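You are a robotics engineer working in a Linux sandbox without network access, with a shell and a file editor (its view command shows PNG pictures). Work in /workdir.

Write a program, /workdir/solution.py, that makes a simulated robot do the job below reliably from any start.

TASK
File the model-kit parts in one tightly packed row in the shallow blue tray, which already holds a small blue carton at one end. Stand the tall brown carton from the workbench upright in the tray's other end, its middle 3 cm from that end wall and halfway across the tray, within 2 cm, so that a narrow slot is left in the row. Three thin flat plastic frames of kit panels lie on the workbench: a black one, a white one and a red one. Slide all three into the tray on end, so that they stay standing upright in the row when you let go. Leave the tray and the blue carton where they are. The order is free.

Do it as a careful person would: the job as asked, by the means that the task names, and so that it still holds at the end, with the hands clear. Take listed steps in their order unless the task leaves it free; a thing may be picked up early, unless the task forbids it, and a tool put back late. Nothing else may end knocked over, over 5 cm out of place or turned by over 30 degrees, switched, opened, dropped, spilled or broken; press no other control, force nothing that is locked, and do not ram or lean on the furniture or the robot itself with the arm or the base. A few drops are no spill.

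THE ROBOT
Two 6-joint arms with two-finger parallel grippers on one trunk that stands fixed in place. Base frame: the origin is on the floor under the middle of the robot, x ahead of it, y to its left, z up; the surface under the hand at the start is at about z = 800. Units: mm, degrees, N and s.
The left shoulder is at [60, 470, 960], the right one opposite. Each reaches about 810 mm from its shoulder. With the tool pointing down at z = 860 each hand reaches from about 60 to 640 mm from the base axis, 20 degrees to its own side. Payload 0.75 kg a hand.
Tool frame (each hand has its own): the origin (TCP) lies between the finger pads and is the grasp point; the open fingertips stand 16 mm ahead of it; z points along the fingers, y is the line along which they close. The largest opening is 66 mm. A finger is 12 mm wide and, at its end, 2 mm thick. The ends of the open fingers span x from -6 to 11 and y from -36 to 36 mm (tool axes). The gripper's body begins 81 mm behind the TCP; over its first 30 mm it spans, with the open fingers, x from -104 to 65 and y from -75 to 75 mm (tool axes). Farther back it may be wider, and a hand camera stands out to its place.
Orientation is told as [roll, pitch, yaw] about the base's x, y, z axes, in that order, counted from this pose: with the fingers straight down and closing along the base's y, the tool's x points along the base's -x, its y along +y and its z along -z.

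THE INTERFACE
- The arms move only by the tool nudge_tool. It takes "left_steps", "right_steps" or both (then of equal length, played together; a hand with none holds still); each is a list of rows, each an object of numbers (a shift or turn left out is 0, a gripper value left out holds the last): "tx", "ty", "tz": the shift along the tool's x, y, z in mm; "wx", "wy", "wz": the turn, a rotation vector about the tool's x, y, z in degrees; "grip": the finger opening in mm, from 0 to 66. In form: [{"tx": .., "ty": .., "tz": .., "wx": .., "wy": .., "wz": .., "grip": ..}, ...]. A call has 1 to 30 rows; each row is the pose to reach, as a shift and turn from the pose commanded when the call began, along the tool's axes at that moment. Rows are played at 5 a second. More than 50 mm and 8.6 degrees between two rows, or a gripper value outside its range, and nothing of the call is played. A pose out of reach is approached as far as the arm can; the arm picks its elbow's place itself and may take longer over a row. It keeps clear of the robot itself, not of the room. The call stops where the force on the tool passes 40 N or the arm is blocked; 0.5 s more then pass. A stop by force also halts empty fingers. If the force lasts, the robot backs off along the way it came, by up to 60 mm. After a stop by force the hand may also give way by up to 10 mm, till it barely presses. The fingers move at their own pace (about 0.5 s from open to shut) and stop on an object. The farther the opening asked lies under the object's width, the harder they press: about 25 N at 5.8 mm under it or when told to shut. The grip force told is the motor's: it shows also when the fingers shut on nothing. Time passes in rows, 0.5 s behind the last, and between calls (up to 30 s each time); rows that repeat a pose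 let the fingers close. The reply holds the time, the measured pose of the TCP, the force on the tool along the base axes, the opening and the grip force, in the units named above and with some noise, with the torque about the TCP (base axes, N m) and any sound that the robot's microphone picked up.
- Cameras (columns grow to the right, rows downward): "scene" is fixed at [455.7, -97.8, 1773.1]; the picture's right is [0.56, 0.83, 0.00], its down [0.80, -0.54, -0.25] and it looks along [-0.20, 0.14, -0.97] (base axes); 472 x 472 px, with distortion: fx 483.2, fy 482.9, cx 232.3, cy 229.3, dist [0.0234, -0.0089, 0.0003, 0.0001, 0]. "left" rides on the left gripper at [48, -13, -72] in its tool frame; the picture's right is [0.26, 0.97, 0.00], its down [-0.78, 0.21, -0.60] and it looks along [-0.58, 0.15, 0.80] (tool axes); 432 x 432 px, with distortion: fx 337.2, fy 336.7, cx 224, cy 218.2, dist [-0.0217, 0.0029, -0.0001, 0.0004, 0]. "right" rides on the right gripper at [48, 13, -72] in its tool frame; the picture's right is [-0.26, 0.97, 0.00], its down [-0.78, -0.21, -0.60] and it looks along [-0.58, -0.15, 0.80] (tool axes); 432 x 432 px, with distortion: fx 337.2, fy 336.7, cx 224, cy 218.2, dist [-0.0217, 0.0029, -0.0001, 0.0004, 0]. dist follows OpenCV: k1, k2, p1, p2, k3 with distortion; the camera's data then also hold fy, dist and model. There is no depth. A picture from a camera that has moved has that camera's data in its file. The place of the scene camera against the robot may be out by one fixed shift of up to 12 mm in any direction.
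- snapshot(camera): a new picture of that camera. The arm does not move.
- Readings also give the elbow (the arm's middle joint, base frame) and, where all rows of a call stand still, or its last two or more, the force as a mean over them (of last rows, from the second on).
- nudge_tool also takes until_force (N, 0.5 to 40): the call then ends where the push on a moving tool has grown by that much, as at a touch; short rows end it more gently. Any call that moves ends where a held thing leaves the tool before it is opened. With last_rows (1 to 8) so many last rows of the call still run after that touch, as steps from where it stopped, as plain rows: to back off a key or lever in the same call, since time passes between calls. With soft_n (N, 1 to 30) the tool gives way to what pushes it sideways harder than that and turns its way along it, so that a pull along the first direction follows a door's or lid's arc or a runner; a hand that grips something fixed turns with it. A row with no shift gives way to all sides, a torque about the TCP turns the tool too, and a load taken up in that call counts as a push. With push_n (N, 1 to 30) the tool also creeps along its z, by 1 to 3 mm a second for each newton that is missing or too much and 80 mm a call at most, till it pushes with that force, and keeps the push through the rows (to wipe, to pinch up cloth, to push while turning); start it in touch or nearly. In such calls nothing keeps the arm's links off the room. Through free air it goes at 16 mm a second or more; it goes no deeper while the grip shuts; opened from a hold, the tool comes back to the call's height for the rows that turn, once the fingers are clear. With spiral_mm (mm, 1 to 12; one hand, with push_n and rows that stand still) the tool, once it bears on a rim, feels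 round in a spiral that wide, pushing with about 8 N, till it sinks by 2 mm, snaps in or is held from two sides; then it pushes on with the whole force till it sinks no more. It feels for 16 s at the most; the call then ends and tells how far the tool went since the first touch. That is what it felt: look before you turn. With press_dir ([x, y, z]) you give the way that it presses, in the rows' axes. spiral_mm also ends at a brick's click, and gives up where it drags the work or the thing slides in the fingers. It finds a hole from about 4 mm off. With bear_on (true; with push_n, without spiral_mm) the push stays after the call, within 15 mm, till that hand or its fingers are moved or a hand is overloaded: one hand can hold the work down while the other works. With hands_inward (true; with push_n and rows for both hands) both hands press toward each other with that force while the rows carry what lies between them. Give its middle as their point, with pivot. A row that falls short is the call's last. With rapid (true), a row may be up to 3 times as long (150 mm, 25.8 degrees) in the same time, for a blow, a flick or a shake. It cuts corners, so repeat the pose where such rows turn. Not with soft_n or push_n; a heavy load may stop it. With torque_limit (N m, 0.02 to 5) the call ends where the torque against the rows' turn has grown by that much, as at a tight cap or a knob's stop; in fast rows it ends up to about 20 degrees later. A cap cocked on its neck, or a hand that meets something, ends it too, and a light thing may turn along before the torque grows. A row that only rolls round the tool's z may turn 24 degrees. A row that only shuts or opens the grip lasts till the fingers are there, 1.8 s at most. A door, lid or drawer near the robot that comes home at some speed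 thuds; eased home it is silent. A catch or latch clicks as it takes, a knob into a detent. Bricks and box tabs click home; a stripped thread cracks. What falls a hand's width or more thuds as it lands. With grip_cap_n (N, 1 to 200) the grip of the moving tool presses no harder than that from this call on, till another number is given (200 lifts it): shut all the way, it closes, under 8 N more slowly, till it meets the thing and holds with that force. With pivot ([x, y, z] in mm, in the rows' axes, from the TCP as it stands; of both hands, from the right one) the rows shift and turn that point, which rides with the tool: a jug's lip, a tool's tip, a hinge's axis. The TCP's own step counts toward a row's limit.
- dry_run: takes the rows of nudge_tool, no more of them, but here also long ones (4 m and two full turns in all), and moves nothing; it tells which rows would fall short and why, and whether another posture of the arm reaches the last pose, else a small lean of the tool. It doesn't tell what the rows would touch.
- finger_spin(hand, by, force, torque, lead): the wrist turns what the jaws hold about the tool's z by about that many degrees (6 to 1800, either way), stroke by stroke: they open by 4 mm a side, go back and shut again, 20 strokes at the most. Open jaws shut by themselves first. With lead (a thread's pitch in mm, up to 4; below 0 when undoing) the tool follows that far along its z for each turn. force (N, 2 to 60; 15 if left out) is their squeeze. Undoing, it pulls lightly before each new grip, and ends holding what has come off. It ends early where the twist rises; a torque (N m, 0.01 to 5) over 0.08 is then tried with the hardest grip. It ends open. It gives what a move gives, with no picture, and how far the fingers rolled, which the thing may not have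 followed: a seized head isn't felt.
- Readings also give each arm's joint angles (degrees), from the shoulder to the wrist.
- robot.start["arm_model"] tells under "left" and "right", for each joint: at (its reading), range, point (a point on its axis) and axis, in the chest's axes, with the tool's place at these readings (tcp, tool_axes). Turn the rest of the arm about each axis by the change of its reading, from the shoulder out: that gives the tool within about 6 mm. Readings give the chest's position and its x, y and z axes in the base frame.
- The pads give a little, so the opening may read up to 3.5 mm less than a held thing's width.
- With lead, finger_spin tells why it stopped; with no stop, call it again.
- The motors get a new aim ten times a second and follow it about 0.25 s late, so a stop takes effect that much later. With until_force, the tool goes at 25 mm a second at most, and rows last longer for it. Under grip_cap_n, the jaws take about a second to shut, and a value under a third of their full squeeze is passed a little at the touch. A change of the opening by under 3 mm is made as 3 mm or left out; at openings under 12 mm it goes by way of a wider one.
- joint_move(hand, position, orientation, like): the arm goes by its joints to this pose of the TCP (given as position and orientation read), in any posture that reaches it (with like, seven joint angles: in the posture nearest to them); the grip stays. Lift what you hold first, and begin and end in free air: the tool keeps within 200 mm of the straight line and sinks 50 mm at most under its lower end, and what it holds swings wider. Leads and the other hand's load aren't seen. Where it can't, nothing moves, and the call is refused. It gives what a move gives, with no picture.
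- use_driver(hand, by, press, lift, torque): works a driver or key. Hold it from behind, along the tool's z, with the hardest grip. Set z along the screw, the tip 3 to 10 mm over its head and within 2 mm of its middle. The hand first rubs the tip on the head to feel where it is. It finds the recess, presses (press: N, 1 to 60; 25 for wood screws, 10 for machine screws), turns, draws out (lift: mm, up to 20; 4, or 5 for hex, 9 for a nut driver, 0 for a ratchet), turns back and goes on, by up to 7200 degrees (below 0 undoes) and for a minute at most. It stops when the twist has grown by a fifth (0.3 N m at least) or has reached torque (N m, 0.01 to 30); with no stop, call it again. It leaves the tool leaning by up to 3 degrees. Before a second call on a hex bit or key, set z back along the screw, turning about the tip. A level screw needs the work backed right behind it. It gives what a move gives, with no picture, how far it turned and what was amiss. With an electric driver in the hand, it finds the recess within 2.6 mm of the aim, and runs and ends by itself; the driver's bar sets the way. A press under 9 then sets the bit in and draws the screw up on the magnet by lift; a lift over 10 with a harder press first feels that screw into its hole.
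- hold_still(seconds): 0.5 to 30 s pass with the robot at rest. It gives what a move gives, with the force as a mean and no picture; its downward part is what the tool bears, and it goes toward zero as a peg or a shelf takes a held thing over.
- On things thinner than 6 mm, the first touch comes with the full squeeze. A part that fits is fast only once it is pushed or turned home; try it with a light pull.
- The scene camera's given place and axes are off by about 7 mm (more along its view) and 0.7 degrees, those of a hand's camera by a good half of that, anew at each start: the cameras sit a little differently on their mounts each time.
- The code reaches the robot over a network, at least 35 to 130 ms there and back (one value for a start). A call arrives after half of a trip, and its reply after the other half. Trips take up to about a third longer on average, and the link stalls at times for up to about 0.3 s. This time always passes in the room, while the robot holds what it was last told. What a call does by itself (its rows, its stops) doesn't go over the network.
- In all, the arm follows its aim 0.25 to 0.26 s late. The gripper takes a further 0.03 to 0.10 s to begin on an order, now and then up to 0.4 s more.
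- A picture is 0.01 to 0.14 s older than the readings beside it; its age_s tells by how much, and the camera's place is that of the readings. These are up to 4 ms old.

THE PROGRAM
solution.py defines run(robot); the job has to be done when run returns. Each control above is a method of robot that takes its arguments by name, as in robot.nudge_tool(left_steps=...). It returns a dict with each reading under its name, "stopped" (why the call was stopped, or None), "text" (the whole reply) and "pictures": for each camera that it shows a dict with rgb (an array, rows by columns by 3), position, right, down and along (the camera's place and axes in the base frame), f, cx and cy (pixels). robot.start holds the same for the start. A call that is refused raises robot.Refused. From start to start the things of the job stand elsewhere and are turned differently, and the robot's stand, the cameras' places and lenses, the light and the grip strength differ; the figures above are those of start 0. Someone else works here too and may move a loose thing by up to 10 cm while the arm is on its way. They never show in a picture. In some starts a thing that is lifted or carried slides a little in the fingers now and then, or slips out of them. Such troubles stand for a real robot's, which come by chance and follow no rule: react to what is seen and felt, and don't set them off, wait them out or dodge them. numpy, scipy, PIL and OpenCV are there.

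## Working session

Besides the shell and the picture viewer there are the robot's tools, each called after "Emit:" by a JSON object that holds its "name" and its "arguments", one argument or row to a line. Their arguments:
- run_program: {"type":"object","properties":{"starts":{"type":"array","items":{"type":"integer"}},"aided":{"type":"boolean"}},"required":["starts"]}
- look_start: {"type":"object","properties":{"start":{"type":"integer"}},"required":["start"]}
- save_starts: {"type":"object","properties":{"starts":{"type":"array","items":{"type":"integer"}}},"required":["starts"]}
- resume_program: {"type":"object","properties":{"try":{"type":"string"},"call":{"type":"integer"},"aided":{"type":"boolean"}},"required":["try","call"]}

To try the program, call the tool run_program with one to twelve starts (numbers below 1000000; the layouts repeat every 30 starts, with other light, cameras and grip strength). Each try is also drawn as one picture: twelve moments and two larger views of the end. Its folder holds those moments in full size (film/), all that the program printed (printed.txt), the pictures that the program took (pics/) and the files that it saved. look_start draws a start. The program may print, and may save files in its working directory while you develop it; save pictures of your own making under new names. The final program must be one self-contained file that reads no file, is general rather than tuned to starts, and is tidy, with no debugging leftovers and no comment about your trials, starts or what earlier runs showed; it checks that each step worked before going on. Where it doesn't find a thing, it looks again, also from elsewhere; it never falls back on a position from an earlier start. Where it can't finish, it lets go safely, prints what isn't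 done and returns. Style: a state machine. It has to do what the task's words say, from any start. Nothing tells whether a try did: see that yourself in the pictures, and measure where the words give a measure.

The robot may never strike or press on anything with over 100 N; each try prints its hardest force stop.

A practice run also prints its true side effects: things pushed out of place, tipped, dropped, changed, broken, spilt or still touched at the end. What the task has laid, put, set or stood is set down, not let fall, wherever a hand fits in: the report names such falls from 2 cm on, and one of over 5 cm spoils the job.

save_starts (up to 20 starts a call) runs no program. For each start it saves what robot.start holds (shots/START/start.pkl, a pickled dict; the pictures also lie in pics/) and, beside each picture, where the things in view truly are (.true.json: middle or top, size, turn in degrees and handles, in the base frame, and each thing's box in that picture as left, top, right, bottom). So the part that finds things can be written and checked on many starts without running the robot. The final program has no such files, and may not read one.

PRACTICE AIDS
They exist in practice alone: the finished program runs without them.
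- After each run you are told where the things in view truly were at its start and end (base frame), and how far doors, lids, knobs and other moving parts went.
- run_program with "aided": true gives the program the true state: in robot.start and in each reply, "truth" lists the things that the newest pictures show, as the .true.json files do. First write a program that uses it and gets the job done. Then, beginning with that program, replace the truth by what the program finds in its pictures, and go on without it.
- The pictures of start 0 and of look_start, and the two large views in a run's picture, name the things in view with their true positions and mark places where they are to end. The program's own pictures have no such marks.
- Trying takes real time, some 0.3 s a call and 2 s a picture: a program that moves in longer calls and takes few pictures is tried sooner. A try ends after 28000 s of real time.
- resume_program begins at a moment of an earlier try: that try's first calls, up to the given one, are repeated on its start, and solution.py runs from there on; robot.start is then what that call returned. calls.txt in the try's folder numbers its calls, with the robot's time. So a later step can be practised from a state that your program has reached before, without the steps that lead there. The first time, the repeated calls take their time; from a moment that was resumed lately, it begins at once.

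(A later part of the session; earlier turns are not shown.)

```bash
cd /workdir && cat src/e_job.py
```

```text
# ---------------------------------------------------------------- the job

MOST_TROUBLES = 12
MOST_PICKS = 22
MOST_CATCHES = 5
FRAME_PITCH = 3.0
GRIP_WIDTH = {"brown": 50.0, **dict.fromkeys(FRAMES, 55.0)}
GRIP_FORCE = {"brown": 15, **dict.fromkeys(FRAMES, 10)}
COLOUR = {**{name: name for name in SHAPES}, "tray": "blue"}
BLUE_HEIGHT = 74.0
SIGHTING_SPREAD = (2, 2, 1.5, 0.4, 0.4, 0.7)


def levelled(view, T, height):
    """The pose slid along the line of sight to its known height, and set level."""
    eye = view.T[:3, 3]
    return shift(*eye + (T[:3, 3] - eye) * (height - eye[2]) / (T[2, 3] - eye[2])) @ turn(z=yaw_of(T))


def lean_of(T):
    return np.degrees(np.arccos(np.clip(T[2, 2], -1, 1)))


def blue_end_first(view, tray):
    """The tray's pose, turned so that the blue carton is where the picture shows its lit top."""
    top = [(x, y - 30, BLUE_HEIGHT) for x in (-12, 0, 12) for y in (-15, 0, 15)]
    lit = view.channels[..., 0] * view.colours["blue"]
    return max(both_ways(tray), key=lambda T: view.at(lit, view.project(apply(T, top))).mean())


def blue_edge(view, tray):
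    """How far along the row the blue carton's top is seen to reach, and how far that edge is turned."""
    x, y = np.meshgrid(np.arange(-18, 18.1), np.arange(-12, 8, 0.1), indexing="ij")
    pixel = np.float32(view.project(apply(tray, np.dstack([x, y, 0 * x + BLUE_HEIGHT]))))
    blue = cv2.blur(cv2.remap(view.channels[..., 2], pixel, None, cv2.INTER_LINEAR), (1, 5))
    on_top = np.cumprod(blue > 0.35 * blue[:, :30].mean(1, keepdims=True), 1)
    slope, reach = np.polyfit(x[:, 0], y[0, 0] + 0.1 * on_top.sum(1), 1)
    return reach, np.degrees(slope)


class Job:
    """The state machine: each state is a method that returns the next state, or raises Trouble."""

    def __init__(self, robot):
        self.robot = robot
        self.arms = [Arm(robot, hand) for hand in HANDS]
        self.filer = self.helper = None
        self.where = {}         # poses of the things seen, in the base frame
        self.row = {}           # poses of the things that stand in the tray, in the tray's frame
        self.doubted = {name: [] for name in SHAPES}        # places where a close look did not show the thing
        self.scene, self.scene_error = None, np.zeros(3)
        self.step, self.hold, self.catches = None, None, 0
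        self.state, self.troubles, self.picks = State.SURVEY, Counter(), Counter()

    def run(self):
        while self.state is not State.FINISH:
            try:
                note('STATE', self.state.name)
                self.state = getattr(self, self.state.name.lower())()
            except (Trouble, self.robot.Refused) as trouble:
                print(f"{self.state.name}: {trouble}")
                self.troubles[self.state] += 1
                self.state = State.RECOVER if sum(self.troubles.values()) < MOST_TROUBLES + 3 else State.FINISH
        self.finish()

    # ---- states

    def survey(self):
        """Park the arms and find the things in the scene camera's picture."""
        self.step = None
        for arm in self.arms:
            self.park(arm)
        view = self.scene = View(self.robot.snapshot(camera="scene")["pictures"]["scene"])
        view.T = shift(*-self.scene_error) @ view.T
        before, self.where = self.where, {}
        if self.filer and "tray" in before:
            fit = view.locate(TRAY, "blue", before["tray"], (5, 5, 2), 0.7, solids(before, "tray"))
            if fit.merit > 0.6:
                seen = levelled(view, fit.T, BENCH)
                self.set_tray(seen if fit.good and apart(seen, before["tray"])[0] > 6 else before["tray"])
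        self.find_missing(view, 0.7)
        return self.after_looking()

    def search(self):
        """Look over the bench with the hand cameras for what the scene camera does not show."""
        for arm in self.arms:
            for x, y in ((280, 360), (280, 120), (480, 100), (480, 330)):
                missing = [name for name in SHAPES if name not in self.where]
                if missing:
                    spot = {missing[-1]: lying(x, np.sign(arm.shoulder[1]) * y, 0)}
                    self.travel(arm, viewpoint(arm, missing[-1], {**self.where, **spot}, 340))
                    self.find_missing(arm.look(), 0.7 if self.filer else 2.5)
            self.park(arm)
        if "tray" not in self.where or self.filer and not self.next_step():
            raise Trouble("found nothing more that can be picked up")
        return self.after_looking()

    def after_looking(self):
        if "tray" not in self.where:
            return State.SEARCH
        return State.PLAN if self.filer else State.INSPECT

    def inspect(self):
        """Look at the tray from close by with each hand. The one on the blue carton's side will file the frames."""
        for arm in self.arms:
            self.travel(arm, viewpoint(arm, "tray", self.where, 240))
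            view = arm.look()
            fit, self.where["tray"] = max(((view.locate(TRAY, "blue", T, 14, 3, solids(self.where, "tray")), T)
                                           for T in both_ways(self.where["tray"])), key=lambda pair: pair[0])
            if not fit.good or fit.merit < 0.95:
                self.doubted["tray"].append(self.where["tray"])
                raise Trouble(f"the {arm.hand} camera does not show the tray where it seemed to be")
            arm.correct(self.where["tray"] @ inv(fit.T) @ arm.tool)
            note(rotvec(arm.lean), arm.offset)
            arm.calibrate(SIGHTING_SPREAD)
            self.park(arm)
        self.scene_error = np.mean([arm.errors[9:] for arm in self.arms], 0) * (1.3, 1.3, 0)
        for arm in self.arms:
            arm.shift_sightings(-self.scene_error)
        self.filer, self.helper = sorted(self.arms, key=lambda arm: arm.shoulder @ self.where["tray"][:3, 1])
        self.where = {name: shift(*-self.scene_error) @ T for name, T in self.where.items()}
        note(self.where["tray"][:2, 3])
        return State.SURVEY

    def plan(self):
        """Choose the next pick and place."""
        if len(self.row) > len(FRAMES) or sum(self.picks.values()) >= MOST_PICKS:
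            return State.FINISH
        step = self.step = self.next_step()
        if step: note('step', step.name, step.arm.hand, step.then.name, step.rating, round(np.degrees(np.arcsin(step.grasp[0, 2]))), None if step.target is None else six(step.target)[[0, 1, 5]].astype(int))
        return State.APPROACH if step else State.SEARCH

    def approach(self):
        """Bring the open fingers just over the thing, under the hand camera's guidance."""
        step, arm, name = self.step, self.step.arm, self.step.name
        self.picks[name, step.then] += 1
        if step.then is State.STAND_CARTON:
            self.watch_tray()
        self.travel(arm, viewpoint(arm, name, self.where, 180, step.source @ step.grasp))
        self.doubted[name].append(self.where[name])
        self.sight(arm, arm.look(), name, 6, 1.5)
        self.doubted[name].clear()
        arm.calibrate(SIGHTING_SPREAD)
        self.travel(arm, step.source @ shift(z=45 if name == "brown" else 28) @ step.grasp)
        hover = step.source @ shift(z=26 if name == "brown" else 9)
        for leeway in (1, 1, 1.2, 1.5, 2, 2):
            self.sight(arm, arm.look(), name, 4, 1)
            miss = difference(np.eye(4), inv(hover) @ arm.tool @ inv(step.grasp))
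            note('miss', miss)
            if np.all(np.abs(miss) < np.multiply(leeway, (2.5, 1.5, 4, 0.8, 2, 1.5))):
                return State.GRASP
            arm.settle(hover, inv(step.grasp), (1.5, 1.0, 3.0))
        raise Trouble(f"the {arm.hand} hand does not come to rest over the {name} one")

    def grasp(self):
        """Grip the thing and lift it."""
        step, arm, name = self.step, self.step.arm, self.step.name
        if name == "brown":
            arm.line(step.source @ step.grasp)
        else:
            self.touch_bench()
        arm.grip(0, GRIP_FORCE[name])
        self.hold = inv(arm.tool) @ step.source
        if arm.gap > GRIP_WIDTH[name] + 1:      # the fingertips drag on the bench
            arm.relax()
            arm.grip(0, GRIP_FORCE[name])
        self.check_grip()
        del self.where[name]
        arm.line(shift(z=35 if name == "brown" else 25) @ arm.tool)
        self.check_hold()
        return step.then

    def lay_down(self):
        """Carry the thing to its spot on the bench and set it down."""
        arm, target = self.step.arm, self.step.target
        self.travel(arm, shift(z=28) @ target @ inv(self.hold))
        self.check_grip()
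        arm.line(shift(z=8) @ target @ inv(self.hold))
        arm.touch_down(25)
        note('down', six(inv(target) @ arm.tool @ self.hold), arm.force)
        self.let_go(OPEN)
        arm.line(shift(z=40) @ arm.tool)
        return State.SURVEY

    def stand_carton(self):
        """Lower the carton into the tray's free end, against the end wall, while the other hand watches."""
        arm = self.step.arm
        home = inv(self.where["tray"]) @ self.step.target

        def place(y, z):
            return self.where["tray"] @ shift(0, y, z) @ home
        self.travel(arm, place(6, 42) @ inv(self.hold))
        for z in (33, 28):
            self.watch_carton(arm.tool @ self.hold)
            arm.settle(place(-5.5, z), self.hold, (1.2, 1.5, 3))
        self.watch_carton(arm.tool @ self.hold)
        if not arm.sink((arm.tool @ self.hold - place(0, 13))[2, 3]):
            raise Trouble("the brown carton is held up on the tray's rim")
        self.watch_carton(arm.tool @ self.hold)
        for attempt in range(3):
            if attempt:
                arm.line(place(-3, 11) @ inv(self.hold), mm=3)
            arm.line(place(1.5, 7) @ inv(self.hold), place(3.5, -3) @ inv(self.hold), mm=2)
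            if self.watch_carton(arm.tool @ self.hold)[1, 3] > home[1, 3] - 1:
                break
        arm.touch_down(10)
        return State.RELEASE_CARTON

    def release_carton(self):
        """Let go of the carton and see that it stands where it should."""
        arm = self.step.arm
        self.let_go(60)
        arm.line(shift(z=45) @ arm.tool)
        arm.grip(OPEN)
        self.where["brown"] = self.where["tray"] @ CARTON_PLACE
        self.park(arm)
        carton = self.watch_carton(self.where["brown"])
        if lean_of(carton) > 3 or carton[1, 3] < CARTON_PLACE[1, 3] - 2.5:
            raise Trouble("the brown carton does not stand against the tray's end wall")
        self.row["brown"] = carton
        return State.SURVEY

    def offer_frame(self):
        """Hang the frame upright over the blue carton."""
        self.travel(self.step.arm, self.tool_for(-16, 118))
        self.watch_foot(4)
        self.step.arm.line(self.tool_for(-12, 84))
        self.watch_foot(1.5)
        self.catches = 0
        return State.AIM_FRAME

    def aim_frame(self):
        """Sweep the frame over the slot, which pushes leaning frames upright."""
        arm, width = self.step.arm, self.slot_width()
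        aim = entry = 0.4 * width + 1.2
        for _ in range(6):
            arm.settle(self.in_slot(aim, 83), self.hold @ FOOT, (1.5, 1, 2))
            arm.sink(max(self.foot()[2] - 78.5, 2))
            edge_seen = self.watch_foot(1.5, by_edge=True)
            x, y, _ = self.foot()
            if edge_seen and abs(x) < 2.5 and 1.5 + 0.16 * width < y < width - 0.7:
                return State.SLIDE_FRAME
            aim += 0.5 * (entry - y) if edge_seen else 1.5
        raise Trouble(f"the {self.step.name} frame does not come to rest over the slot")

    def slide_frame(self):
        """Slide the frame down near the blue carton, clear of the other frames' bars, and close it up to the row."""
        arm, width = self.step.arm, self.slot_width()
        free = arm.sink(self.foot()[2] - 71)
        while self.catches <= MOST_CATCHES:
            if not free:
                self.catches += 1
                note('CATCH', self.foot())
                arm.line(shift(z=4) @ arm.tool, mm=2)
            self.watch_foot(1, by_edge=True)
            _, y, z = self.foot()
            if z > BLUE_HEIGHT - 1 or y < 0:
                self.catches += free
                return State.AIM_FRAME
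            if z < 13:
                arm.line(self.tool_for(width - 1.8, 9, lean=1.5), mm=2)
                arm.sink(self.foot()[2] - 4)
                return State.RELEASE_FRAME
            path = max(0.25 * width + 1.4 - 0.4 * self.catches, 1.8)
            if not free:
                arm.settle(self.in_slot(path, min(z, 70)), self.hold @ FOOT, (1.5, 0.8, 3))
            free = arm.lower(self.tool_for(path, 66 if z > 69 else max(z - 20, 9)))
        raise Trouble(f"the {self.step.name} frame is held up on its way down")

    def release_frame(self):
        """Let go of the frame, draw the fingers back, and see that it stands in the slot."""
        arm, name, tray = self.step.arm, self.step.name, self.where["tray"]
        x, y, _ = self.foot()
        self.let_go(59)
        arm.line(shift(*-8 * tray[:3, 1]) @ shift(z=3) @ arm.tool, mm=4)
        arm.grip(OPEN)
        arm.line(shift(*-22 * tray[:3, 1]) @ shift(z=34) @ arm.tool)
        view = arm.look()
        self.sight(arm, view, "tray", 2, 0.3)
        fit = max(view.locate(FRAME, name, self.in_slot(y, 4) @ shift(x) @ turn(x=lean) @ inv(FOOT), 1.5, 1,
                              [(TRAY, tray), (BROWN, self.where["brown"])]) for lean in (0, 3, 6))
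        foot = inv(tray) @ fit.T @ FOOT
        note('filed', six(foot))
        if fit.edges < 0.55 or foot[2, 3] > 9 or lean_of(foot) > 12:
            raise Trouble(f"the {name} frame does not stand in the slot")
        self.row[name] = inv(tray) @ fit.T
        self.set_tray(tray)
        return State.SURVEY

    def recover(self):
        """Take what is still held back to where it came from, or else get the empty hand clear."""
        if self.hold is not None and self.gripping():
            arm = self.step.arm
            held = arm.tool @ self.hold
            lowest = apply(held, SHAPES[self.step.name].edges[:, 0])[:, 2].min()
            arm.line(shift(z=max(BENCH + (110 if lean_of(held) > 45 else 40) - lowest, 5)) @ arm.tool, mm=5)
            self.step.target = self.step.source
            return State.LAY_DOWN
        if self.hold is not None and self.step.then is State.OFFER_FRAME and norm(self.foot()[:2]) < 12:
            return State.RELEASE_FRAME      # it may have slid home by itself
        if self.step:
            self.step.arm.relax()
            self.let_go(OPEN)
            with suppress(Trouble):
                self.step.arm.line(shift(z=40) @ self.step.arm.tool)
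        hopeless = sum(self.troubles.values()) >= MOST_TROUBLES or self.troubles[State.SEARCH] > 1
        return State.FINISH if hopeless else State.SURVEY

    def finish(self):
        """Leave the hands empty and clear, and tell what is left undone."""
        if self.hold is not None:
            with suppress(Trouble, self.robot.Refused):
                self.step.arm.touch_down(self.step.arm.tool[2, 3] - BENCH)
            self.let_go(OPEN)
        for arm in self.arms:
            with suppress(Trouble, self.robot.Refused):
                self.park(arm)
        undone = [name for name in ("brown", *FRAMES) if name not in self.row]
        print("Not done. Missing from the row: " + ", ".join(undone) if undone else "The row is complete.")

    # ---- looking

    def set_tray(self, tray):
        self.where.update(tray=tray, **{name: tray @ T for name, T in self.row.items()})

    def find_missing(self, view, degrees):
        for name, height, rim in [*((name, BENCH + THICKNESS / 2, 1) for name in FRAMES),
                                  ("tray", BENCH, 25), ("brown", BENCH, 90)]:
            if name in self.where or name in self.row:
                continue
            fit = view.find(SHAPES[name], COLOUR[name], height, rim, degrees, solids(self.where), self.doubted[name])
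            if fit and name == "tray":
                fit = view.locate(TRAY, "blue", blue_end_first(view, fit.T), 2, degrees)
                self.set_tray(levelled(view, fit.T, height))
            if fit:
                view.ignore(apply(fit.T, SHAPES[name].edges[:, 0]), 7 if name == "tray" else 1)
                self.where[name] = levelled(view, fit.T, height)
                note(name, six(self.where[name])[[0, 1, 5]].astype(int), fit.edges, float(fit.colour))

    def sight(self, arm, view, name, mm, degrees):
        """Find a resting thing in the hand camera's view, and correct the arm's pose by it."""
        others = solids(self.where, name)
        if self.hold is not None:
            others.append((SOLIDS[self.step.name], self.step.arm.tool @ self.hold))
        fit = view.locate(SHAPES[name], COLOUR[name], self.where[name], mm, degrees, others)
        distance, angle = apart(fit.T, self.where[name])
        if not fit.good or distance > 6 + 3 * mm or angle > 6:
            raise Trouble(f"the {arm.hand} camera does not show the {name} one where it was")
        arm.correct(self.where[name] @ inv(fit.T) @ arm.tool)
        view.T = arm.tool @ arm.mount
        note(*((rotvec(arm.lean),) if np.max(mm) in (3, 5) else ()), arm.offset)

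    def watch_tray(self):
        arm, tray = self.filer, self.where["tray"]
        self.travel(arm, tray @ shift(0, -120, 255) @ turn(z=-90) @ tilted(-62) @ shift(*-arm.mount[:3, 3]))
        self.sight(arm, arm.look(), "tray", 8, 2)
        arm.calibrate(SIGHTING_SPREAD)

    def watch_carton(self, guess):
        """The carton's pose in the tray's frame, as the watching hand's camera shows it."""
        view = self.filer.look()
        tray = view.locate(TRAY, "blue", self.where["tray"], (1.5, 1.5, 0.02), (0.02, 0.02, 1), [(BROWN, guess)])
        fit = view.locate(BROWN, "brown", guess, (4, 4, 0.2 if self.hold is None else 1.5), 2, [(TRAY, tray.T)])
        if not (tray.good and fit.good):
            raise Trouble("the brown carton is not to be seen over the tray")
        self.set_tray(levelled(view, tray.T, BENCH))
        note('carton', six(inv(tray.T) @ fit.T), tray.T[:2, 3])
        if self.hold is not None:
            self.step.arm.correct(fit.T @ inv(self.hold))
        return inv(tray.T) @ fit.T

    def slot_width(self):
        return min(self.row["brown"][1, 3], CARTON_PLACE[1, 3]) - 25 - FRAME_PITCH * (len(self.row) - 1)

    def in_slot(self, y, z):
        """A pose for a frame's foot, y from the blue carton and in line with the last thing in the row."""
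        x = np.clip([*self.row.values()][-1][0, 3], -4, 4)
        return self.where["tray"] @ shift(x, y, z) @ turn(z=wrap(yaw_of(self.row["brown"]), 180) / 2)

    def tool_for(self, y, z, lean=0.0):
        return self.in_slot(y, z) @ turn(x=lean) @ inv(self.hold @ FOOT)

    def foot(self):
        """Where the held frame's foot is: across the row, along it from the blue carton, and above the bench."""
        return (inv(self.in_slot(0, 0)) @ self.step.arm.tool @ self.hold @ FOOT)[:3, 3]

    def watch_foot(self, mm, by_edge=False):
        """Measure the foot against the tray, or finely against the blue carton's edge (False if it hides that)."""
        arm, tray = self.step.arm, self.where["tray"]
        view = self.check_hold()
        self.sight(arm, view, "tray", mm, (0.03, 0.1, 0.5))
        if by_edge:
            edge, turned = blue_edge(view, tray)
            eye, sole = apply(inv(tray), view.T[:3, 3]), self.foot() - (0, THICKNESS / 2, 0)
            covered = sole[1] + max(sole[2] - BLUE_HEIGHT, 0) * (sole[1] - eye[1]) / (eye[2] - sole[2])
            note('edge', edge, turned, covered)
            if edge > covered - 0.8 or abs(edge) > 5:
                note('foot?', self.foot())
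                return False
            arm.correct(shift(*-edge * tray[:3, 1]) @ arm.tool)
        note('foot', six(inv(self.in_slot(0, 0)) @ self.step.arm.tool @ self.hold @ FOOT))
        return True

    def gripping(self):
        return abs(self.step.arm.gap + 1 - GRIP_WIDTH[self.step.name]) < 3

    def check_grip(self):
        if not self.gripping():
            raise Trouble(f"the {self.step.name} one is not between the fingers")

    def check_hold(self):
        """Make sure the thing is still held, and see how a frame now sits in the fingers."""
        arm, name = self.step.arm, self.step.name
        self.check_grip()
        if name == "brown":
            return None
        view = arm.look()
        fit = view.locate(FRAME, name, arm.tool @ self.hold, 2, 2, [(TRAY, self.where["tray"])])
        note('hold', six(self.step.grasp @ inv(arm.tool) @ fit.T))
        if fit.edges < 0.55 or apart(arm.tool, fit.T @ self.step.grasp)[1] > 12:
            raise Trouble(f"the {name} frame sits badly in the fingers")
        self.hold = inv(arm.tool) @ fit.T
        return view

    # ---- planning

    def next_step(self):
        loose = [name for name in FRAMES if name in self.where and name not in self.row]
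        if "brown" not in self.where:
            return None
        if "brown" not in self.row:
            return best(self.clearing_step(name) for name in loose) or best(carton_steps(self.helper, self.where))
        step = best(step for name in loose for step in filing_steps(self.filer, self.where, name))
        return step if step and step.rating > 0.45 else best([step, *(self.relay(name) for name in loose)])

    def relay(self, name):
        def is_bare(points):
            wood = self.scene.at(self.scene.colours["bench"], self.scene.project(points)) > 0.3
            return np.mean(wood | (FRAME_SLAB.distance(apply(inv(self.where[name]), points)) < 8)) > 0.93
        step = relay_step(self.arms, self.filer, self.where, name, is_bare)
        return step and replace(step, rating=step.rating * 0.7 ** self.picks[name, State.LAY_DOWN])

    def clearing_step(self, name):
        """Moving a frame away first, if the brown carton in the tray would hem it in."""
        later = {**self.where, "brown": self.where["tray"] @ CARTON_PLACE}
        then = best([*lifting_steps(self.arms, later, name), *filing_steps(self.filer, later, name)])
        if then and then.rating > 0.5:
            return None
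        now = self.relay(name)
        return now if best([then, now]) is now else None

    # ---- moving

    def go(self, arm, joints):
        if np.abs(joints - arm.joints).max() < 1:
            return
        points = GRIPPER
        if self.hold is not None and arm is self.step.arm:
            points = np.vstack([points, apply(self.hold, SOLIDS[self.step.name].edges[:, 0])])
        arm.follow(route(arm, joints, [*obstacles(self.where), (BENCH_TOP, np.eye(4))], points))

    def travel(self, arm, T):
        arm.correct()
        self.go(arm, arm.solve(T))

    def park(self, arm):
        arm.correct()
        self.go(arm, arm.rest)

    def touch_bench(self):
        """Lower the open fingertips onto the bench beside the frame."""
        step, arm = self.step, self.step.arm
        for allowed in (1.0, 1.5, 2.0):
            arm.line(step.source @ shift(z=-1.5) @ step.grasp, mm=5)
            self.sight(arm, arm.look(), step.name, 2, 1)
            height = (inv(step.source) @ arm.tool - step.grasp)[2, 3]
            note('touch', six(inv(step.source) @ arm.tool @ inv(step.grasp)), height)
            if height < allowed:
                return
        raise Trouble(f"the fingers do not get down beside the {step.name} frame")

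    def let_go(self, opening):
        self.step.arm.grip(opening)
        self.hold = None


def run(robot):
    Job(robot).run()
```

```bash
cd /workdir && cat src/a_geom.py src/b_vision.py
```

```text
from collections import Counter
from contextlib import suppress
from dataclasses import dataclass, replace
from enum import Enum
from itertools import product

import cv2
import numpy as np
from scipy.ndimage import map_coordinates
from scipy.optimize import least_squares
from scipy.spatial.transform import Rotation

State = Enum("State", "SURVEY SEARCH INSPECT PLAN APPROACH GRASP LAY_DOWN STAND_CARTON RELEASE_CARTON "
                      "OFFER_FRAME AIM_FRAME SLIDE_FRAME RELEASE_FRAME RECOVER FINISH")

# ---------------------------------------------------------------- geometry (mm, degrees)

HANDS = ("left", "right")
FINGERS_DOWN = np.diag([-1.0, 1.0, -1.0])


def rot(vector):
    return Rotation.from_rotvec(np.asarray(vector, float), degrees=True).as_matrix()


def rotvec(matrix):
    return Rotation.from_matrix(matrix[:3, :3]).as_rotvec(degrees=True)


def pose(rotation, position=(0, 0, 0)):
    out = np.eye(4)
    out[:3, :3] = rotation[:3, :3]
    out[:3, 3] = position
    return out


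def shift(x=0.0, y=0.0, z=0.0):
    return pose(np.eye(3), (x, y, z))


def turn(x=0.0, y=0.0, z=0.0):
    return pose(rot((x, y, z)))


def inv(T):
    return pose(T[:3, :3].T, -T[:3, :3].T @ T[:3, 3])


def apply(T, points):
    return np.asarray(points, float) @ T[:3, :3].T + T[:3, 3]


def norm(vector):
    return np.linalg.norm(vector, axis=-1)


def yaw_of(T):
    return np.degrees(np.arctan2(T[1, 0], T[0, 0]))


def wrap(angle, period=360.0):
    return (angle + period / 2) % period - period / 2


def apart(A, B):
    """Distance and angle between two poses."""
    return norm(A[:3, 3] - B[:3, 3]), norm(rotvec(inv(A) @ B))


def difference(A, B):
    """The shift and the turn, along the base axes, that lead from one pose to another."""
    return np.r_[B[:3, 3] - A[:3, 3], rotvec(B @ inv(A))]


def blend(A, B, share):
    return pose(A[:3, :3] @ rot(rotvec(inv(A) @ B) * share), A[:3, 3] + (B[:3, 3] - A[:3, 3]) * share)


# ---------------------------------------------------------------- models of the things

class Shape:
    """A union of boxes (middle, size), with sample points on its edges and faces."""

    def __init__(self, boxes, spacing, keep=None):
        self.middle = np.array([box[0] for box in boxes], float)
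        self.half = np.array([box[1] for box in boxes], float) / 2
        self.centre = self.middle.mean(0)
        axes = np.eye(3)
        edges, faces = [], []
        for middle, half in zip(self.middle, self.half):
            ticks = [((np.arange(n) + 0.5) / n * 2 - 1) * h
                     for h, n in zip(half, np.maximum(np.round(2 * half / spacing), 1))]
            for i, j, k in ((0, 1, 2), (1, 2, 0), (2, 0, 1)):
                for a in (axes[j], -axes[j]):
                    faces += [(middle + a * half + axes[i] * s + axes[k] * t, a)
                              for s in ticks[i][::2] for t in ticks[k][::2]]
                    for b in (axes[k], -axes[k]):
                        edges += [(middle + (a + b) * half + axes[i] * t, axes[i], a, b, 2 * half[[i, j, k]])
                                  for t in ticks[i] if half[i] > 5]
        edges, faces = np.array(edges), np.array(faces)
        across = 0.2 * (edges[:, 2] - edges[:, 3])
        real = np.ones(len(edges), bool) if keep is None else keep(edges)
        for along in (-1.2, 0, 1.2):
            spot = edges[:, 0] + along * edges[:, 1]
            real &= (self.distance(spot + across) > 0) & (self.distance(spot - across) > 0)
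        self.edges = edges[real]
        self.faces = faces[self.distance(faces[:, 0] + 0.2 * faces[:, 1]) > 0]

    def distance(self, points):
        out = np.abs(points[:, None] - self.middle) - self.half
        return (norm(np.maximum(out, 0)) + np.minimum(out.max(2), 0)).min(1)

    def hides(self, eye, points):
        ray = (points - eye)[:, None] + 1e-9
        one, two = (self.middle - self.half - eye) / ray, (self.middle + self.half - eye) / ray
        enter, leave = np.minimum(one, two).max(2), np.maximum(one, two).min(2)
        return ((enter < leave) & (enter < 1) & (leave > 0)).any(1)


def clear_of_round_corners(edges):
    x, y, z = np.abs(edges[:, 0]).T
    return ((x < 35) | (y < 55)) & (z > 10)


# A frame's x runs along its length. The brown carton's y runs along the row, and so does the tray's,
# away from the blue carton, which is part of the tray's shape.
FRAME = Shape([((0, y, 0), (90, 3, 2.6)) for y in (-26, 26)]
              + [((x, 0, 0), (3, 49, 2.6)) for x in (-43.5, -15, 15, 43.5)]
              + [((x, 0, -0.2), (16, 34, 0.8)) for x in (-29, 0, 29)], 4)
FRAME_SLAB = Shape([((0, 0, 0), (92, 57, 4))], 20)
BROWN = Shape([((0, 0, 45), (75, 50, 90))], 4)
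TRAY = Shape([((0, 0, 2), (84, 124, 4)), ((0, -30, 39), (50, 60, 70))]
             + [((x, 0, 12.5), (3, 130, 25)) for x in (-43.5, 43.5)]
             + [((0, y, 12.5), (84, 3, 25)) for y in (-63.5, 63.5)], 4, clear_of_round_corners)


def finger_outline(gap, side, length=30.0):
    """Outer edge, tip and inner edge of one finger as the hand camera sees them (tool frame)."""
    outer, front, back = (6.72, gap / 2 + 2.65, 16), (6.72, gap / 2, 16), (-2.97, gap / 2, 16)
    points = [np.add(outer, np.multiply((0.204, 0.422, -1), 0.6 * length)), outer, front, back,
              np.add(back, np.multiply((-0.357, 0.098, -1), length))]
    return np.array(points) * (1, side, 1)


# ---------------------------------------------------------------- vision

WOOD_RED_TO_GREEN = 1.25        # the bench serves for the white balance


def ramp(values, zero, one):
    return np.clip((values - zero) / (one - zero), 0, 1)


def blur(image, sigma):
    return cv2.GaussianBlur(image, (0, 0), sigma)


def colour_maps(light, red, blue):
    """How much each pixel looks like each colour, from 0 to 1; thin things are judged against the wood near them."""
    wood = np.float32(ramp(blue, 0.27, 0.23) * ramp(red, 0.02, 0.04) * ramp(light, 0.35, 0.6))
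    wood_light, wood_red, wood_blue = (
        (blur(values * wood, 25) + 0.02 * np.average(values, weights=wood + 1e-6)) / (blur(wood, 25) + 0.02)
        for values in (light, red, blue))
    brighter, redder, bluer = light / wood_light, red - wood_red, blue - wood_blue
    neutral = ramp(blue, 0.41, 0.37) * ramp(red, 0.10, 0.06) * ramp(red, -0.07, -0.04)
    grey = ramp(blue, 0.18, 0.25) * neutral * ramp(light, 0.85, 0.65)
    maps = {
        "bench": ramp(blue, 0.33, 0.30) * ramp(red, 0.01, 0.03) * ramp(light, 0.3, 0.5),
        "grey": grey,
        "blue": ramp(blue, 0.33, 0.37) * ramp(red, -0.03, -0.06),
        "brown": ramp(blue, 0.14, 0.19) * ramp(blue, 0.32, 0.28) * ramp(red, 0.01, 0.035) * ramp(red, 0.19, 0.15),
        "white": ramp(blue, 0.22, 0.27) * neutral * ramp(brighter, 0.8, 1.1),
        "black": np.maximum(grey, ramp(brighter, 0.95, 0.85) * ramp(bluer, 0.0, 0.03)
                            * ramp(redder, 0.02, 0.0) * ramp(red, -0.02, 0.0)),
        "red": np.maximum(ramp(red, 0.10, 0.14) * ramp(red + 0.5 * blue, 0.19, 0.24),
                          ramp(redder, 0.015, 0.04) * ramp(bluer, -0.04, -0.02)),
    }
    return {name: np.float32(values) for name, values in maps.items()}


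def doubled(direction):
    """Unit vectors with their angle doubled, so that opposite directions agree."""
    return np.c_[direction[:, 0] ** 2 - direction[:, 1] ** 2, 2 * direction[:, 0] * direction[:, 1]]


def edge_directions(channels, valid):
    """For each pixel its edge normal, doubled, of length near 1 on a clear edge."""
    gx, gy = (cv2.Sobel(channels, cv2.CV_32F, *order, scale=1 / 8) for order in ((1, 0), (0, 1)))
    xx, xy, yy = (gx * gx).sum(2), (gx * gy).sum(2), (gy * gy).sum(2)
    grain = np.median((xx + yy)[valid > 0]) if valid.any() else 1.0
    scale = cv2.dilate(xx + yy, np.ones((3, 3))) + 4 * grain + 1e-9
    return np.float32(np.dstack([xx - yy, 2 * xy]) * (valid / scale)[..., None])


class Fit:
    """A fitted pose with the share of its edges and of its colour that the picture bears out."""

    def __init__(self, T, edges, colour, spread):
        self.T, self.edges, self.colour, self.spread = T, edges, colour, spread
        self.good, self.merit = edges > 0.55 and colour > 0.35, edges + 0.4 * colour

    def __lt__(self, other):
        return self.merit < other.merit


class View:
    """An undistorted picture with its camera's pose; fits shapes to the edges in it."""

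    def __init__(self, picture, camera=None):
        self.K = np.array([[picture["f"], 0, picture["cx"]],
                           [0, picture.get("fy", picture["f"]), picture["cy"]], [0, 0, 1.0]])
        axes = np.array([picture["right"], picture["down"], picture["along"]]).T
        self.T = pose(axes, picture["position"]) if camera is None else camera
        self.size = picture["rgb"].shape[1::-1]
        grid = cv2.initUndistortRectifyMap(self.K, np.array(picture.get("dist", np.zeros(5)), float),
                                           None, self.K, self.size, cv2.CV_32FC1)
        self.rgb = cv2.remap(np.float32(picture["rgb"]), *grid, cv2.INTER_LINEAR, borderMode=cv2.BORDER_REPLICATE)
        red, green, blue = cv2.split(blur(self.rgb, 0.7))
        wood = (blue < 0.45 * green) & (red > green) & (red < 1.6 * green)
        if wood.mean() > 0.03:
            red *= WOOD_RED_TO_GREEN / np.median(red[wood] / green[wood])
        total = red + green + blue + 20
        light, redness, blueness = total / np.percentile(total, 70), (red - green) / total, (blue + 6) / total
        self.channels = np.float32(np.dstack([light, 2.5 * redness * light, 2.5 * (blueness - 1 / 3) * light]))
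        self.colours = colour_maps(light, redness, blueness)
        self.grain = 0.003 + np.percentile(norm(np.diff(self.channels, axis=0)), 45)
        self.blurred = {}
        self.valid = np.zeros(total.shape, np.uint8)
        self.valid[4:-4, 4:-4] = 1
        self.random = np.random.default_rng(0)

    def ignore(self, points, border=1):
        hull = cv2.convexHull(np.int32(self.project(points)))
        cv2.fillConvexPoly(self.valid, hull, 0)
        cv2.polylines(self.valid, [hull], True, 0, border)

    def mask_fingers(self, tool, gap):
        for side in (-1, 1):
            self.ignore(apply(tool, [*finger_outline(gap, side, 90), (-20, side * (gap / 2 + 60), -50)]), 7)

    def project(self, points):
        local = (points - self.T[:3, 3]) @ self.T[:3, :3]
        return local[..., :2] / np.maximum(local[..., 2:], 5) * self.K.diagonal()[:2] + self.K[:2, 2]

    def at(self, image, pixels):
        index = np.clip(pixels + 0.5, 0, np.subtract(self.size, 1)).astype(int)
        return image[index[..., 1], index[..., 0]]

    def unhidden(self, points, bodies):
        seen = self.at(self.valid, self.project(points)) > 0
        for shape, T in bodies:
            seen &= ~shape.hides(apply(inv(T), self.T[:3, 3]), apply(inv(T), points))
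        return seen

    def visible_edges(self, shape, T, others):
        """Edge points in view, their outward normals in the picture, their sharpness, and which are on the outline."""
        point, along, one, two, size = shape.edges.transpose(1, 0, 2)
        seen = self.unhidden(apply(T, point + 0.05 * (one + two)), [(shape, T), *others])
        point, along, one, two, size = shape.edges[seen].transpose(1, 0, 2)
        eye = apply(inv(T), self.T[:3, 3])
        sight = eye - point
        aside = np.cross(along, sight)
        sharp = np.minimum(1.0, 1.5 * norm(aside) / norm(sight))
        aside *= (1.5 * norm(sight) / self.K[0, 0] / norm(aside))[:, None]
        ahead, behind = (shape.hides(eye, eye + 3 * (point + way * aside - eye)) for way in (1, -1))
        aside[ahead] *= -1
        pixel = self.project(apply(T, point))
        tangent = self.project(apply(T, point + along)) - pixel
        normal = tangent[:, ::-1] * (1, -1) / (norm(tangent)[:, None] + 1e-9)
        normal *= np.sign(((self.project(apply(T, point + aside)) - pixel) * normal).sum(1))[:, None]
        for face, other, width in ((one, two, size[:, 2:]), (two, one, size[:, 1:2])):
            strip = np.abs(((self.project(apply(T, point - other * width)) - pixel) * normal).sum(1))
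            sharp /= 1 + ((face * sight).sum(1) > 0) * np.minimum(strip, 2) ** 2 * ramp(strip, 6, 3)
        return point, normal, sharp, ahead != behind

    def visible_faces(self, shape, T, others):
        point, normal = shape.faces.transpose(1, 0, 2)
        sight = apply(inv(T), self.T[:3, 3]) - point
        facing = (normal * sight).sum(1) > 0.2 * norm(sight)
        return point[facing & self.unhidden(apply(T, point + 0.05 * normal), [(shape, T), *others])]

    def nearest_edges(self, pixel, normal, reach):
        """Offset along each normal to the best edge within reach, and whether there is one."""
        step = 0.5
        offsets = np.arange(-reach - 1, reach + 1.01, step)
        tangent = normal[:, ::-1] * (1, -1)
        spots = (pixel[:, None, None] + normal[:, None, None] * offsets[:, None, None]
                 + tangent[:, None, None] * np.arange(-2.0, 3)[:, None])
        profile = np.stack([map_coordinates(channel, [spots[..., 1], spots[..., 0]], order=1, mode="nearest").mean(2)
                            for channel in cv2.split(self.channels)], -1)
        slope = norm(profile[:, 2:] - profile[:, :-2])
        before, here, after = slope[:, :-2], slope[:, 1:-1], slope[:, 2:]
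        merit = np.sqrt(here) * (here > before) * (here >= after) * np.exp(-0.5 * (offsets[2:-2] / reach) ** 2)
        best = np.arange(len(pixel)), merit.argmax(1)
        fine = 0.5 * (after[best] - before[best]) / (2 * here[best] - before[best] - after[best] + 1e-9)
        found = ramp(here[best], self.grain, 2.2 * self.grain) * (merit[best] > 0)
        return offsets[2:-2][best[1]] + step * np.clip(fine, -1, 1), found

    def refine(self, shape, colour, start, prior, sigma, others=(), first_reach=3):
        """Robust least squares on the edges; sigma is the prior's spread (3 shifts, 3 turns, base axes)."""
        T = start
        for reach in (first_reach, 0.75 * first_reach, 2, 1.5, 1.5):
            point, normal, sharp, outline = self.visible_edges(shape, T, others)
            if len(point) < 12:
                return Fit(T, 0.0, 0.0, sigma)
            pixel = self.project(apply(T, point))
            offset, found = self.nearest_edges(pixel, normal, reach)
            moved = [self.project(apply(nudged(T, 0.01 * unit, shape.centre), point)) for unit in np.eye(6)]
            slopes = ((moved - pixel) * normal).sum(2).T / 0.01
            pull = np.r_[apply(prior, shape.centre) - apply(T, shape.centre), rotvec(prior @ inv(T))]
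            change = np.zeros(6)
            for _ in range(4):
                miss = offset - slopes @ change
                weight = 2 * sharp * found / (1 + (miss / (0.25 * reach ** 2)) ** 2) ** 2
                cover = np.linalg.inv(slopes.T @ (slopes * weight[:, None]) + np.diag(sigma ** -2.0))
                change = cover @ (slopes.T @ (weight * offset) + pull / sigma ** 2)
            T = nudged(T, change, shape.centre)
        inside = self.at(self.colours[colour], self.project(apply(T, self.visible_faces(shape, T, others))))
        borne_out = np.average(found * ramp(np.abs(miss), 1.2, 0.5), weights=sharp * (0.15 + outline))
        return Fit(T, borne_out, inside.sum() / max(len(inside), 1), np.sqrt(cover.diagonal()))

    def locate(self, shape, colour, guess, mm, degrees, others=()):
        """The pose near the guess that fits the picture best; mm and degrees tell how far off it may be."""
        sigma = np.r_[np.broadcast_to(mm, 3), np.broadcast_to(degrees, 3)].astype(float)
        fits = [self.refine(shape, colour, guess, guess, sigma, others)]
        if fits[0].edges > 0.9 and fits[0].good:
            return fits[0]
        starts = [start for _, start in self.likely_shifts(shape, colour, guess, sigma, others, 4)]
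        for start in starts + [None, None]:
            start = max(fits).T if start is None else start
            start = self.anneal(shape, colour, start, guess, sigma, others)
            fits += [self.refine(shape, colour, start, guess, sigma, others, reach) for reach in (2.5, 6)]
        return max(fits)

    def find(self, shape, colour, height, rim, degrees, others, doubted):
        """Search the whole bench for a level shape at that height, by its edges at `rim` above its origin."""
        x, y = np.meshgrid(np.arange(120, 740, 2.0), np.arange(-620, 620, 2.0))
        pixel = np.float32(self.project(np.dstack([x, y, 0 * x + height + rim])))
        valid = self.at(self.valid, pixel)
        directions = blur(edge_directions(cv2.remap(self.channels, pixel, None, cv2.INTER_LINEAR), valid), 0.7)
        tint = ramp(blur(self.at(self.colours[colour], pixel) * valid, 8), 0.0, 0.2)
        top = shape.edges[(np.abs(shape.edges[:, 0, 2] - rim) < 1.5) & (shape.edges[:, 1, 2] == 0)]
        yaws, scores = np.arange(0, 180, 6), []
        for yaw in yaws:
            point, along = apply(turn(z=yaw), top[:, 0]), apply(turn(z=yaw), top[:, 1])
            template = np.zeros((85, 85, 2), np.float32)
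            cell = np.int32(np.round(point / 2 + 42))
            template[cell[:, 1], cell[:, 0]] = -doubled(along) / len(top)
            scores.append(sum(cv2.filter2D(directions[..., i], -1, template[..., i]) for i in (0, 1)))
        score, best_yaw = np.max(scores, 0) * tint, yaws[np.argmax(scores, 0)]
        peaks = np.flatnonzero((score == cv2.dilate(score, np.ones((9, 9)))) & (score > 0.7 * score.max()))
        guesses = [shift(x.flat[peak], y.flat[peak], height) @ turn(z=best_yaw.flat[peak])
                   for peak in peaks[np.argsort(-score.flat[peaks])][:4]]
        fits = [self.locate(shape, colour, guess, (2, 2, 4), (degrees, degrees, 3), others) for guess in guesses]
        merits = [fit.merit + 0.4 * self.bench_around(shape, fit.T)
                  - 0.2 * sum(apart(fit.T, T)[0] < 20 for T in doubted) for fit in fits]
        plausible = [(merit, fit) for merit, fit in zip(merits, fits) if merit > 1.15 and fit.colour > 0.35]
        return max(plausible)[1] if plausible else None

    def bench_around(self, shape, T):
        """The share of bare bench in a narrow band around the shape."""
        hull, band = cv2.convexHull(np.int32(self.project(apply(T, shape.edges[:, 0])))), np.zeros_like(self.valid)
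        cv2.polylines(band, [hull], True, 1, 13)
        cv2.polylines(band, [hull], True, 0, 5)
        cv2.fillConvexPoly(band, hull, 0)
        return np.average(self.colours["bench"], weights=band * self.valid + 1e-6)

    def levels(self, colour):
        """Edge directions and the colour's map, blurred from coarse to fine."""
        if colour not in self.blurred:
            layers = np.dstack([edge_directions(self.channels, self.valid),
                                np.where(self.valid, self.colours[colour], np.float32(0.4))])
            self.blurred[colour] = [blur(layers, width) * np.float32([gain, gain, 1])
                                    for width, gain in ((4, 3), (2, 2), (1, 1.3))]
        return self.blurred[colour]

    def scorer(self, shape, T, others):
        """A function that rates many small changes of the pose at once against a blurred picture."""
        point, normal, sharp, outline = self.visible_edges(shape, T, others)
        weight = np.sqrt(sharp) * (0.4 + outline)
        some = self.random.permutation(len(point))[:130]
        face = self.random.permutation(self.visible_faces(shape, T, others))[:50]
        per_edge = np.c_[doubled(normal), 0 * weight] * weight[:, None]
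        weights = np.vstack([per_edge[some] / (weight[some].sum() + 1),
                             np.tile((0, 0, 0.6 / (len(face) + 1)), (len(face), 1))])
        centre = apply(T, shape.centre)
        arms = apply(T, np.vstack([point[some], face])) - centre

        def score(changes, level):
            moved = arms @ rot(changes[:, 3:]).transpose(0, 2, 1) + (centre + changes[:, :3])[:, None]
            return np.einsum("npc,pc->n", self.at(level, self.project(moved)), weights)
        return score

    def across_sight(self, point):
        """Two directions square to the line of sight to a point, and the size of a pixel there."""
        sight = point - self.T[:3, 3]
        return np.linalg.svd(sight[None])[2][1:], norm(sight) / self.K[0, 0]

    def likely_shifts(self, shape, colour, guess, sigma, others, count, level=0):
        """The best few (score, pose) among all shifts of the guess across the picture."""
        across, pixel = self.across_sight(apply(guess, shape.centre))
        spread = across * sigma[:3] ** 2
        ticks = np.arange(0, 3 * sigma[:3].max(), (3 - level) * pixel)
        ticks = np.r_[-ticks[:0:-1], ticks]
        seen = np.stack(np.meshgrid(ticks, ticks), -1).reshape(-1, 2)
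        shifts = seen @ np.linalg.solve(spread @ across.T, spread)
        scores = self.scorer(shape, guess, others)(np.c_[shifts, 0 * shifts], self.levels(colour)[level])
        scores -= 0.005 * norm(shifts / sigma[:3]) ** 2
        found = []
        while len(found) < count and np.isfinite(scores.max()):
            best = scores.argmax()
            found.append((scores[best], shift(*shifts[best]) @ guess))
            scores[norm(seen - seen[best]) < 9 * pixel] = -np.inf
        return found

    def anneal(self, shape, colour, start, prior, sigma, others):
        """Random search over all six degrees of freedom, narrowing as the blur is taken away."""
        across, pixel = self.across_sight(apply(start, shape.centre))
        cover = np.diag(sigma ** 2)
        cover[:3, :3] = np.linalg.inv(np.diag(sigma[:3] ** -2) + across.T @ across / (4 * pixel) ** 2)
        changes = self.random.multivariate_normal(np.zeros(6), cover, 600)
        begun = np.r_[apply(start, shape.centre) - apply(prior, shape.centre), rotvec(start @ inv(prior))]
        score = self.scorer(shape, start, others)
        for level in (0, 0, 1, 1, 1, 2, 2, 2, 2):
            scores = score(changes, self.levels(colour)[level]) - 0.004 * norm((changes + begun) / sigma) ** 2
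            elite = changes[np.argsort(-scores)[:30]]
            scatter = self.random.normal(size=(300, 30)) @ (elite - elite.mean(0)) * 0.14
            changes = np.vstack([elite[:5], np.repeat(elite[:20], 15, 0) + scatter])
        return nudged(start, elite[0], shape.centre)


def nudged(T, change, centre):
    """The pose shifted, and turned about its own point `centre`, along the base axes."""
    pivot = apply(T, centre)
    return pose(rot(change[3:]), pivot + change[:3]) @ shift(*-pivot) @ T


def fit_camera_mount(picture, tool, gap):
    """The hand camera's true pose in the tool frame, from the outlines of the two fingers."""
    view = View(picture)
    given = inv(tool) @ view.T
    share = np.linspace(0.12, 0.88, 12)[:, None]
    lines = [(outline[i], outline[i + 1], side) for side in (-1, 1)
             for outline in [finger_outline(gap, side)] for i in (0, 2, 3)]
    points = np.vstack([a + (b - a) * share for a, b, _ in lines])
    view.T = given
    tangent = np.repeat([side * (view.project(b) - view.project(a)) for a, b, side in lines], len(share), 0)
    normal = tangent[:, ::-1] * (1, -1) / -norm(tangent)[:, None]
    dark = view.colours["grey"]
    moves = view.random.normal(size=(8000, 3)) * 5
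    for width in (4, 2, 1):
        level, pixels = blur(dark, width), view.project(points - moves[:, None])
        contrast = view.at(level, pixels - 2 * width * normal) - view.at(level, pixels + 2 * width * normal)
        best = moves[contrast.mean(1).argmax()]
        moves = best + view.random.normal(size=(2000, 3)) * 0.3 * width
    change, sigma = np.r_[best, 0, 0, 0], np.array([4, 4, 5, 0.25, 0.25, 0.25])

    def outline_at(values):
        view.T = nudged(given, values, np.zeros(3))
        return view.project(points)
    for reach in (3, 2, 2, 1.5):
        slopes = np.stack([((outline_at(change + 0.01 * unit) - outline_at(change)) * normal).sum(1)
                           for unit in np.eye(6)], 1) / 0.01
        offset, found = view.nearest_edges(outline_at(change), normal, reach)
        weight = 3 * found / (1 + (offset / (0.3 * reach)) ** 2)
        change = change + np.linalg.solve(slopes.T @ (slopes * weight[:, None]) + np.diag(sigma ** -2.0),
                                          slopes.T @ (weight * offset) - change / sigma ** 2)
    return nudged(given, change, np.zeros(3)), np.mean(found * (np.abs(offset) < 0.6))
```

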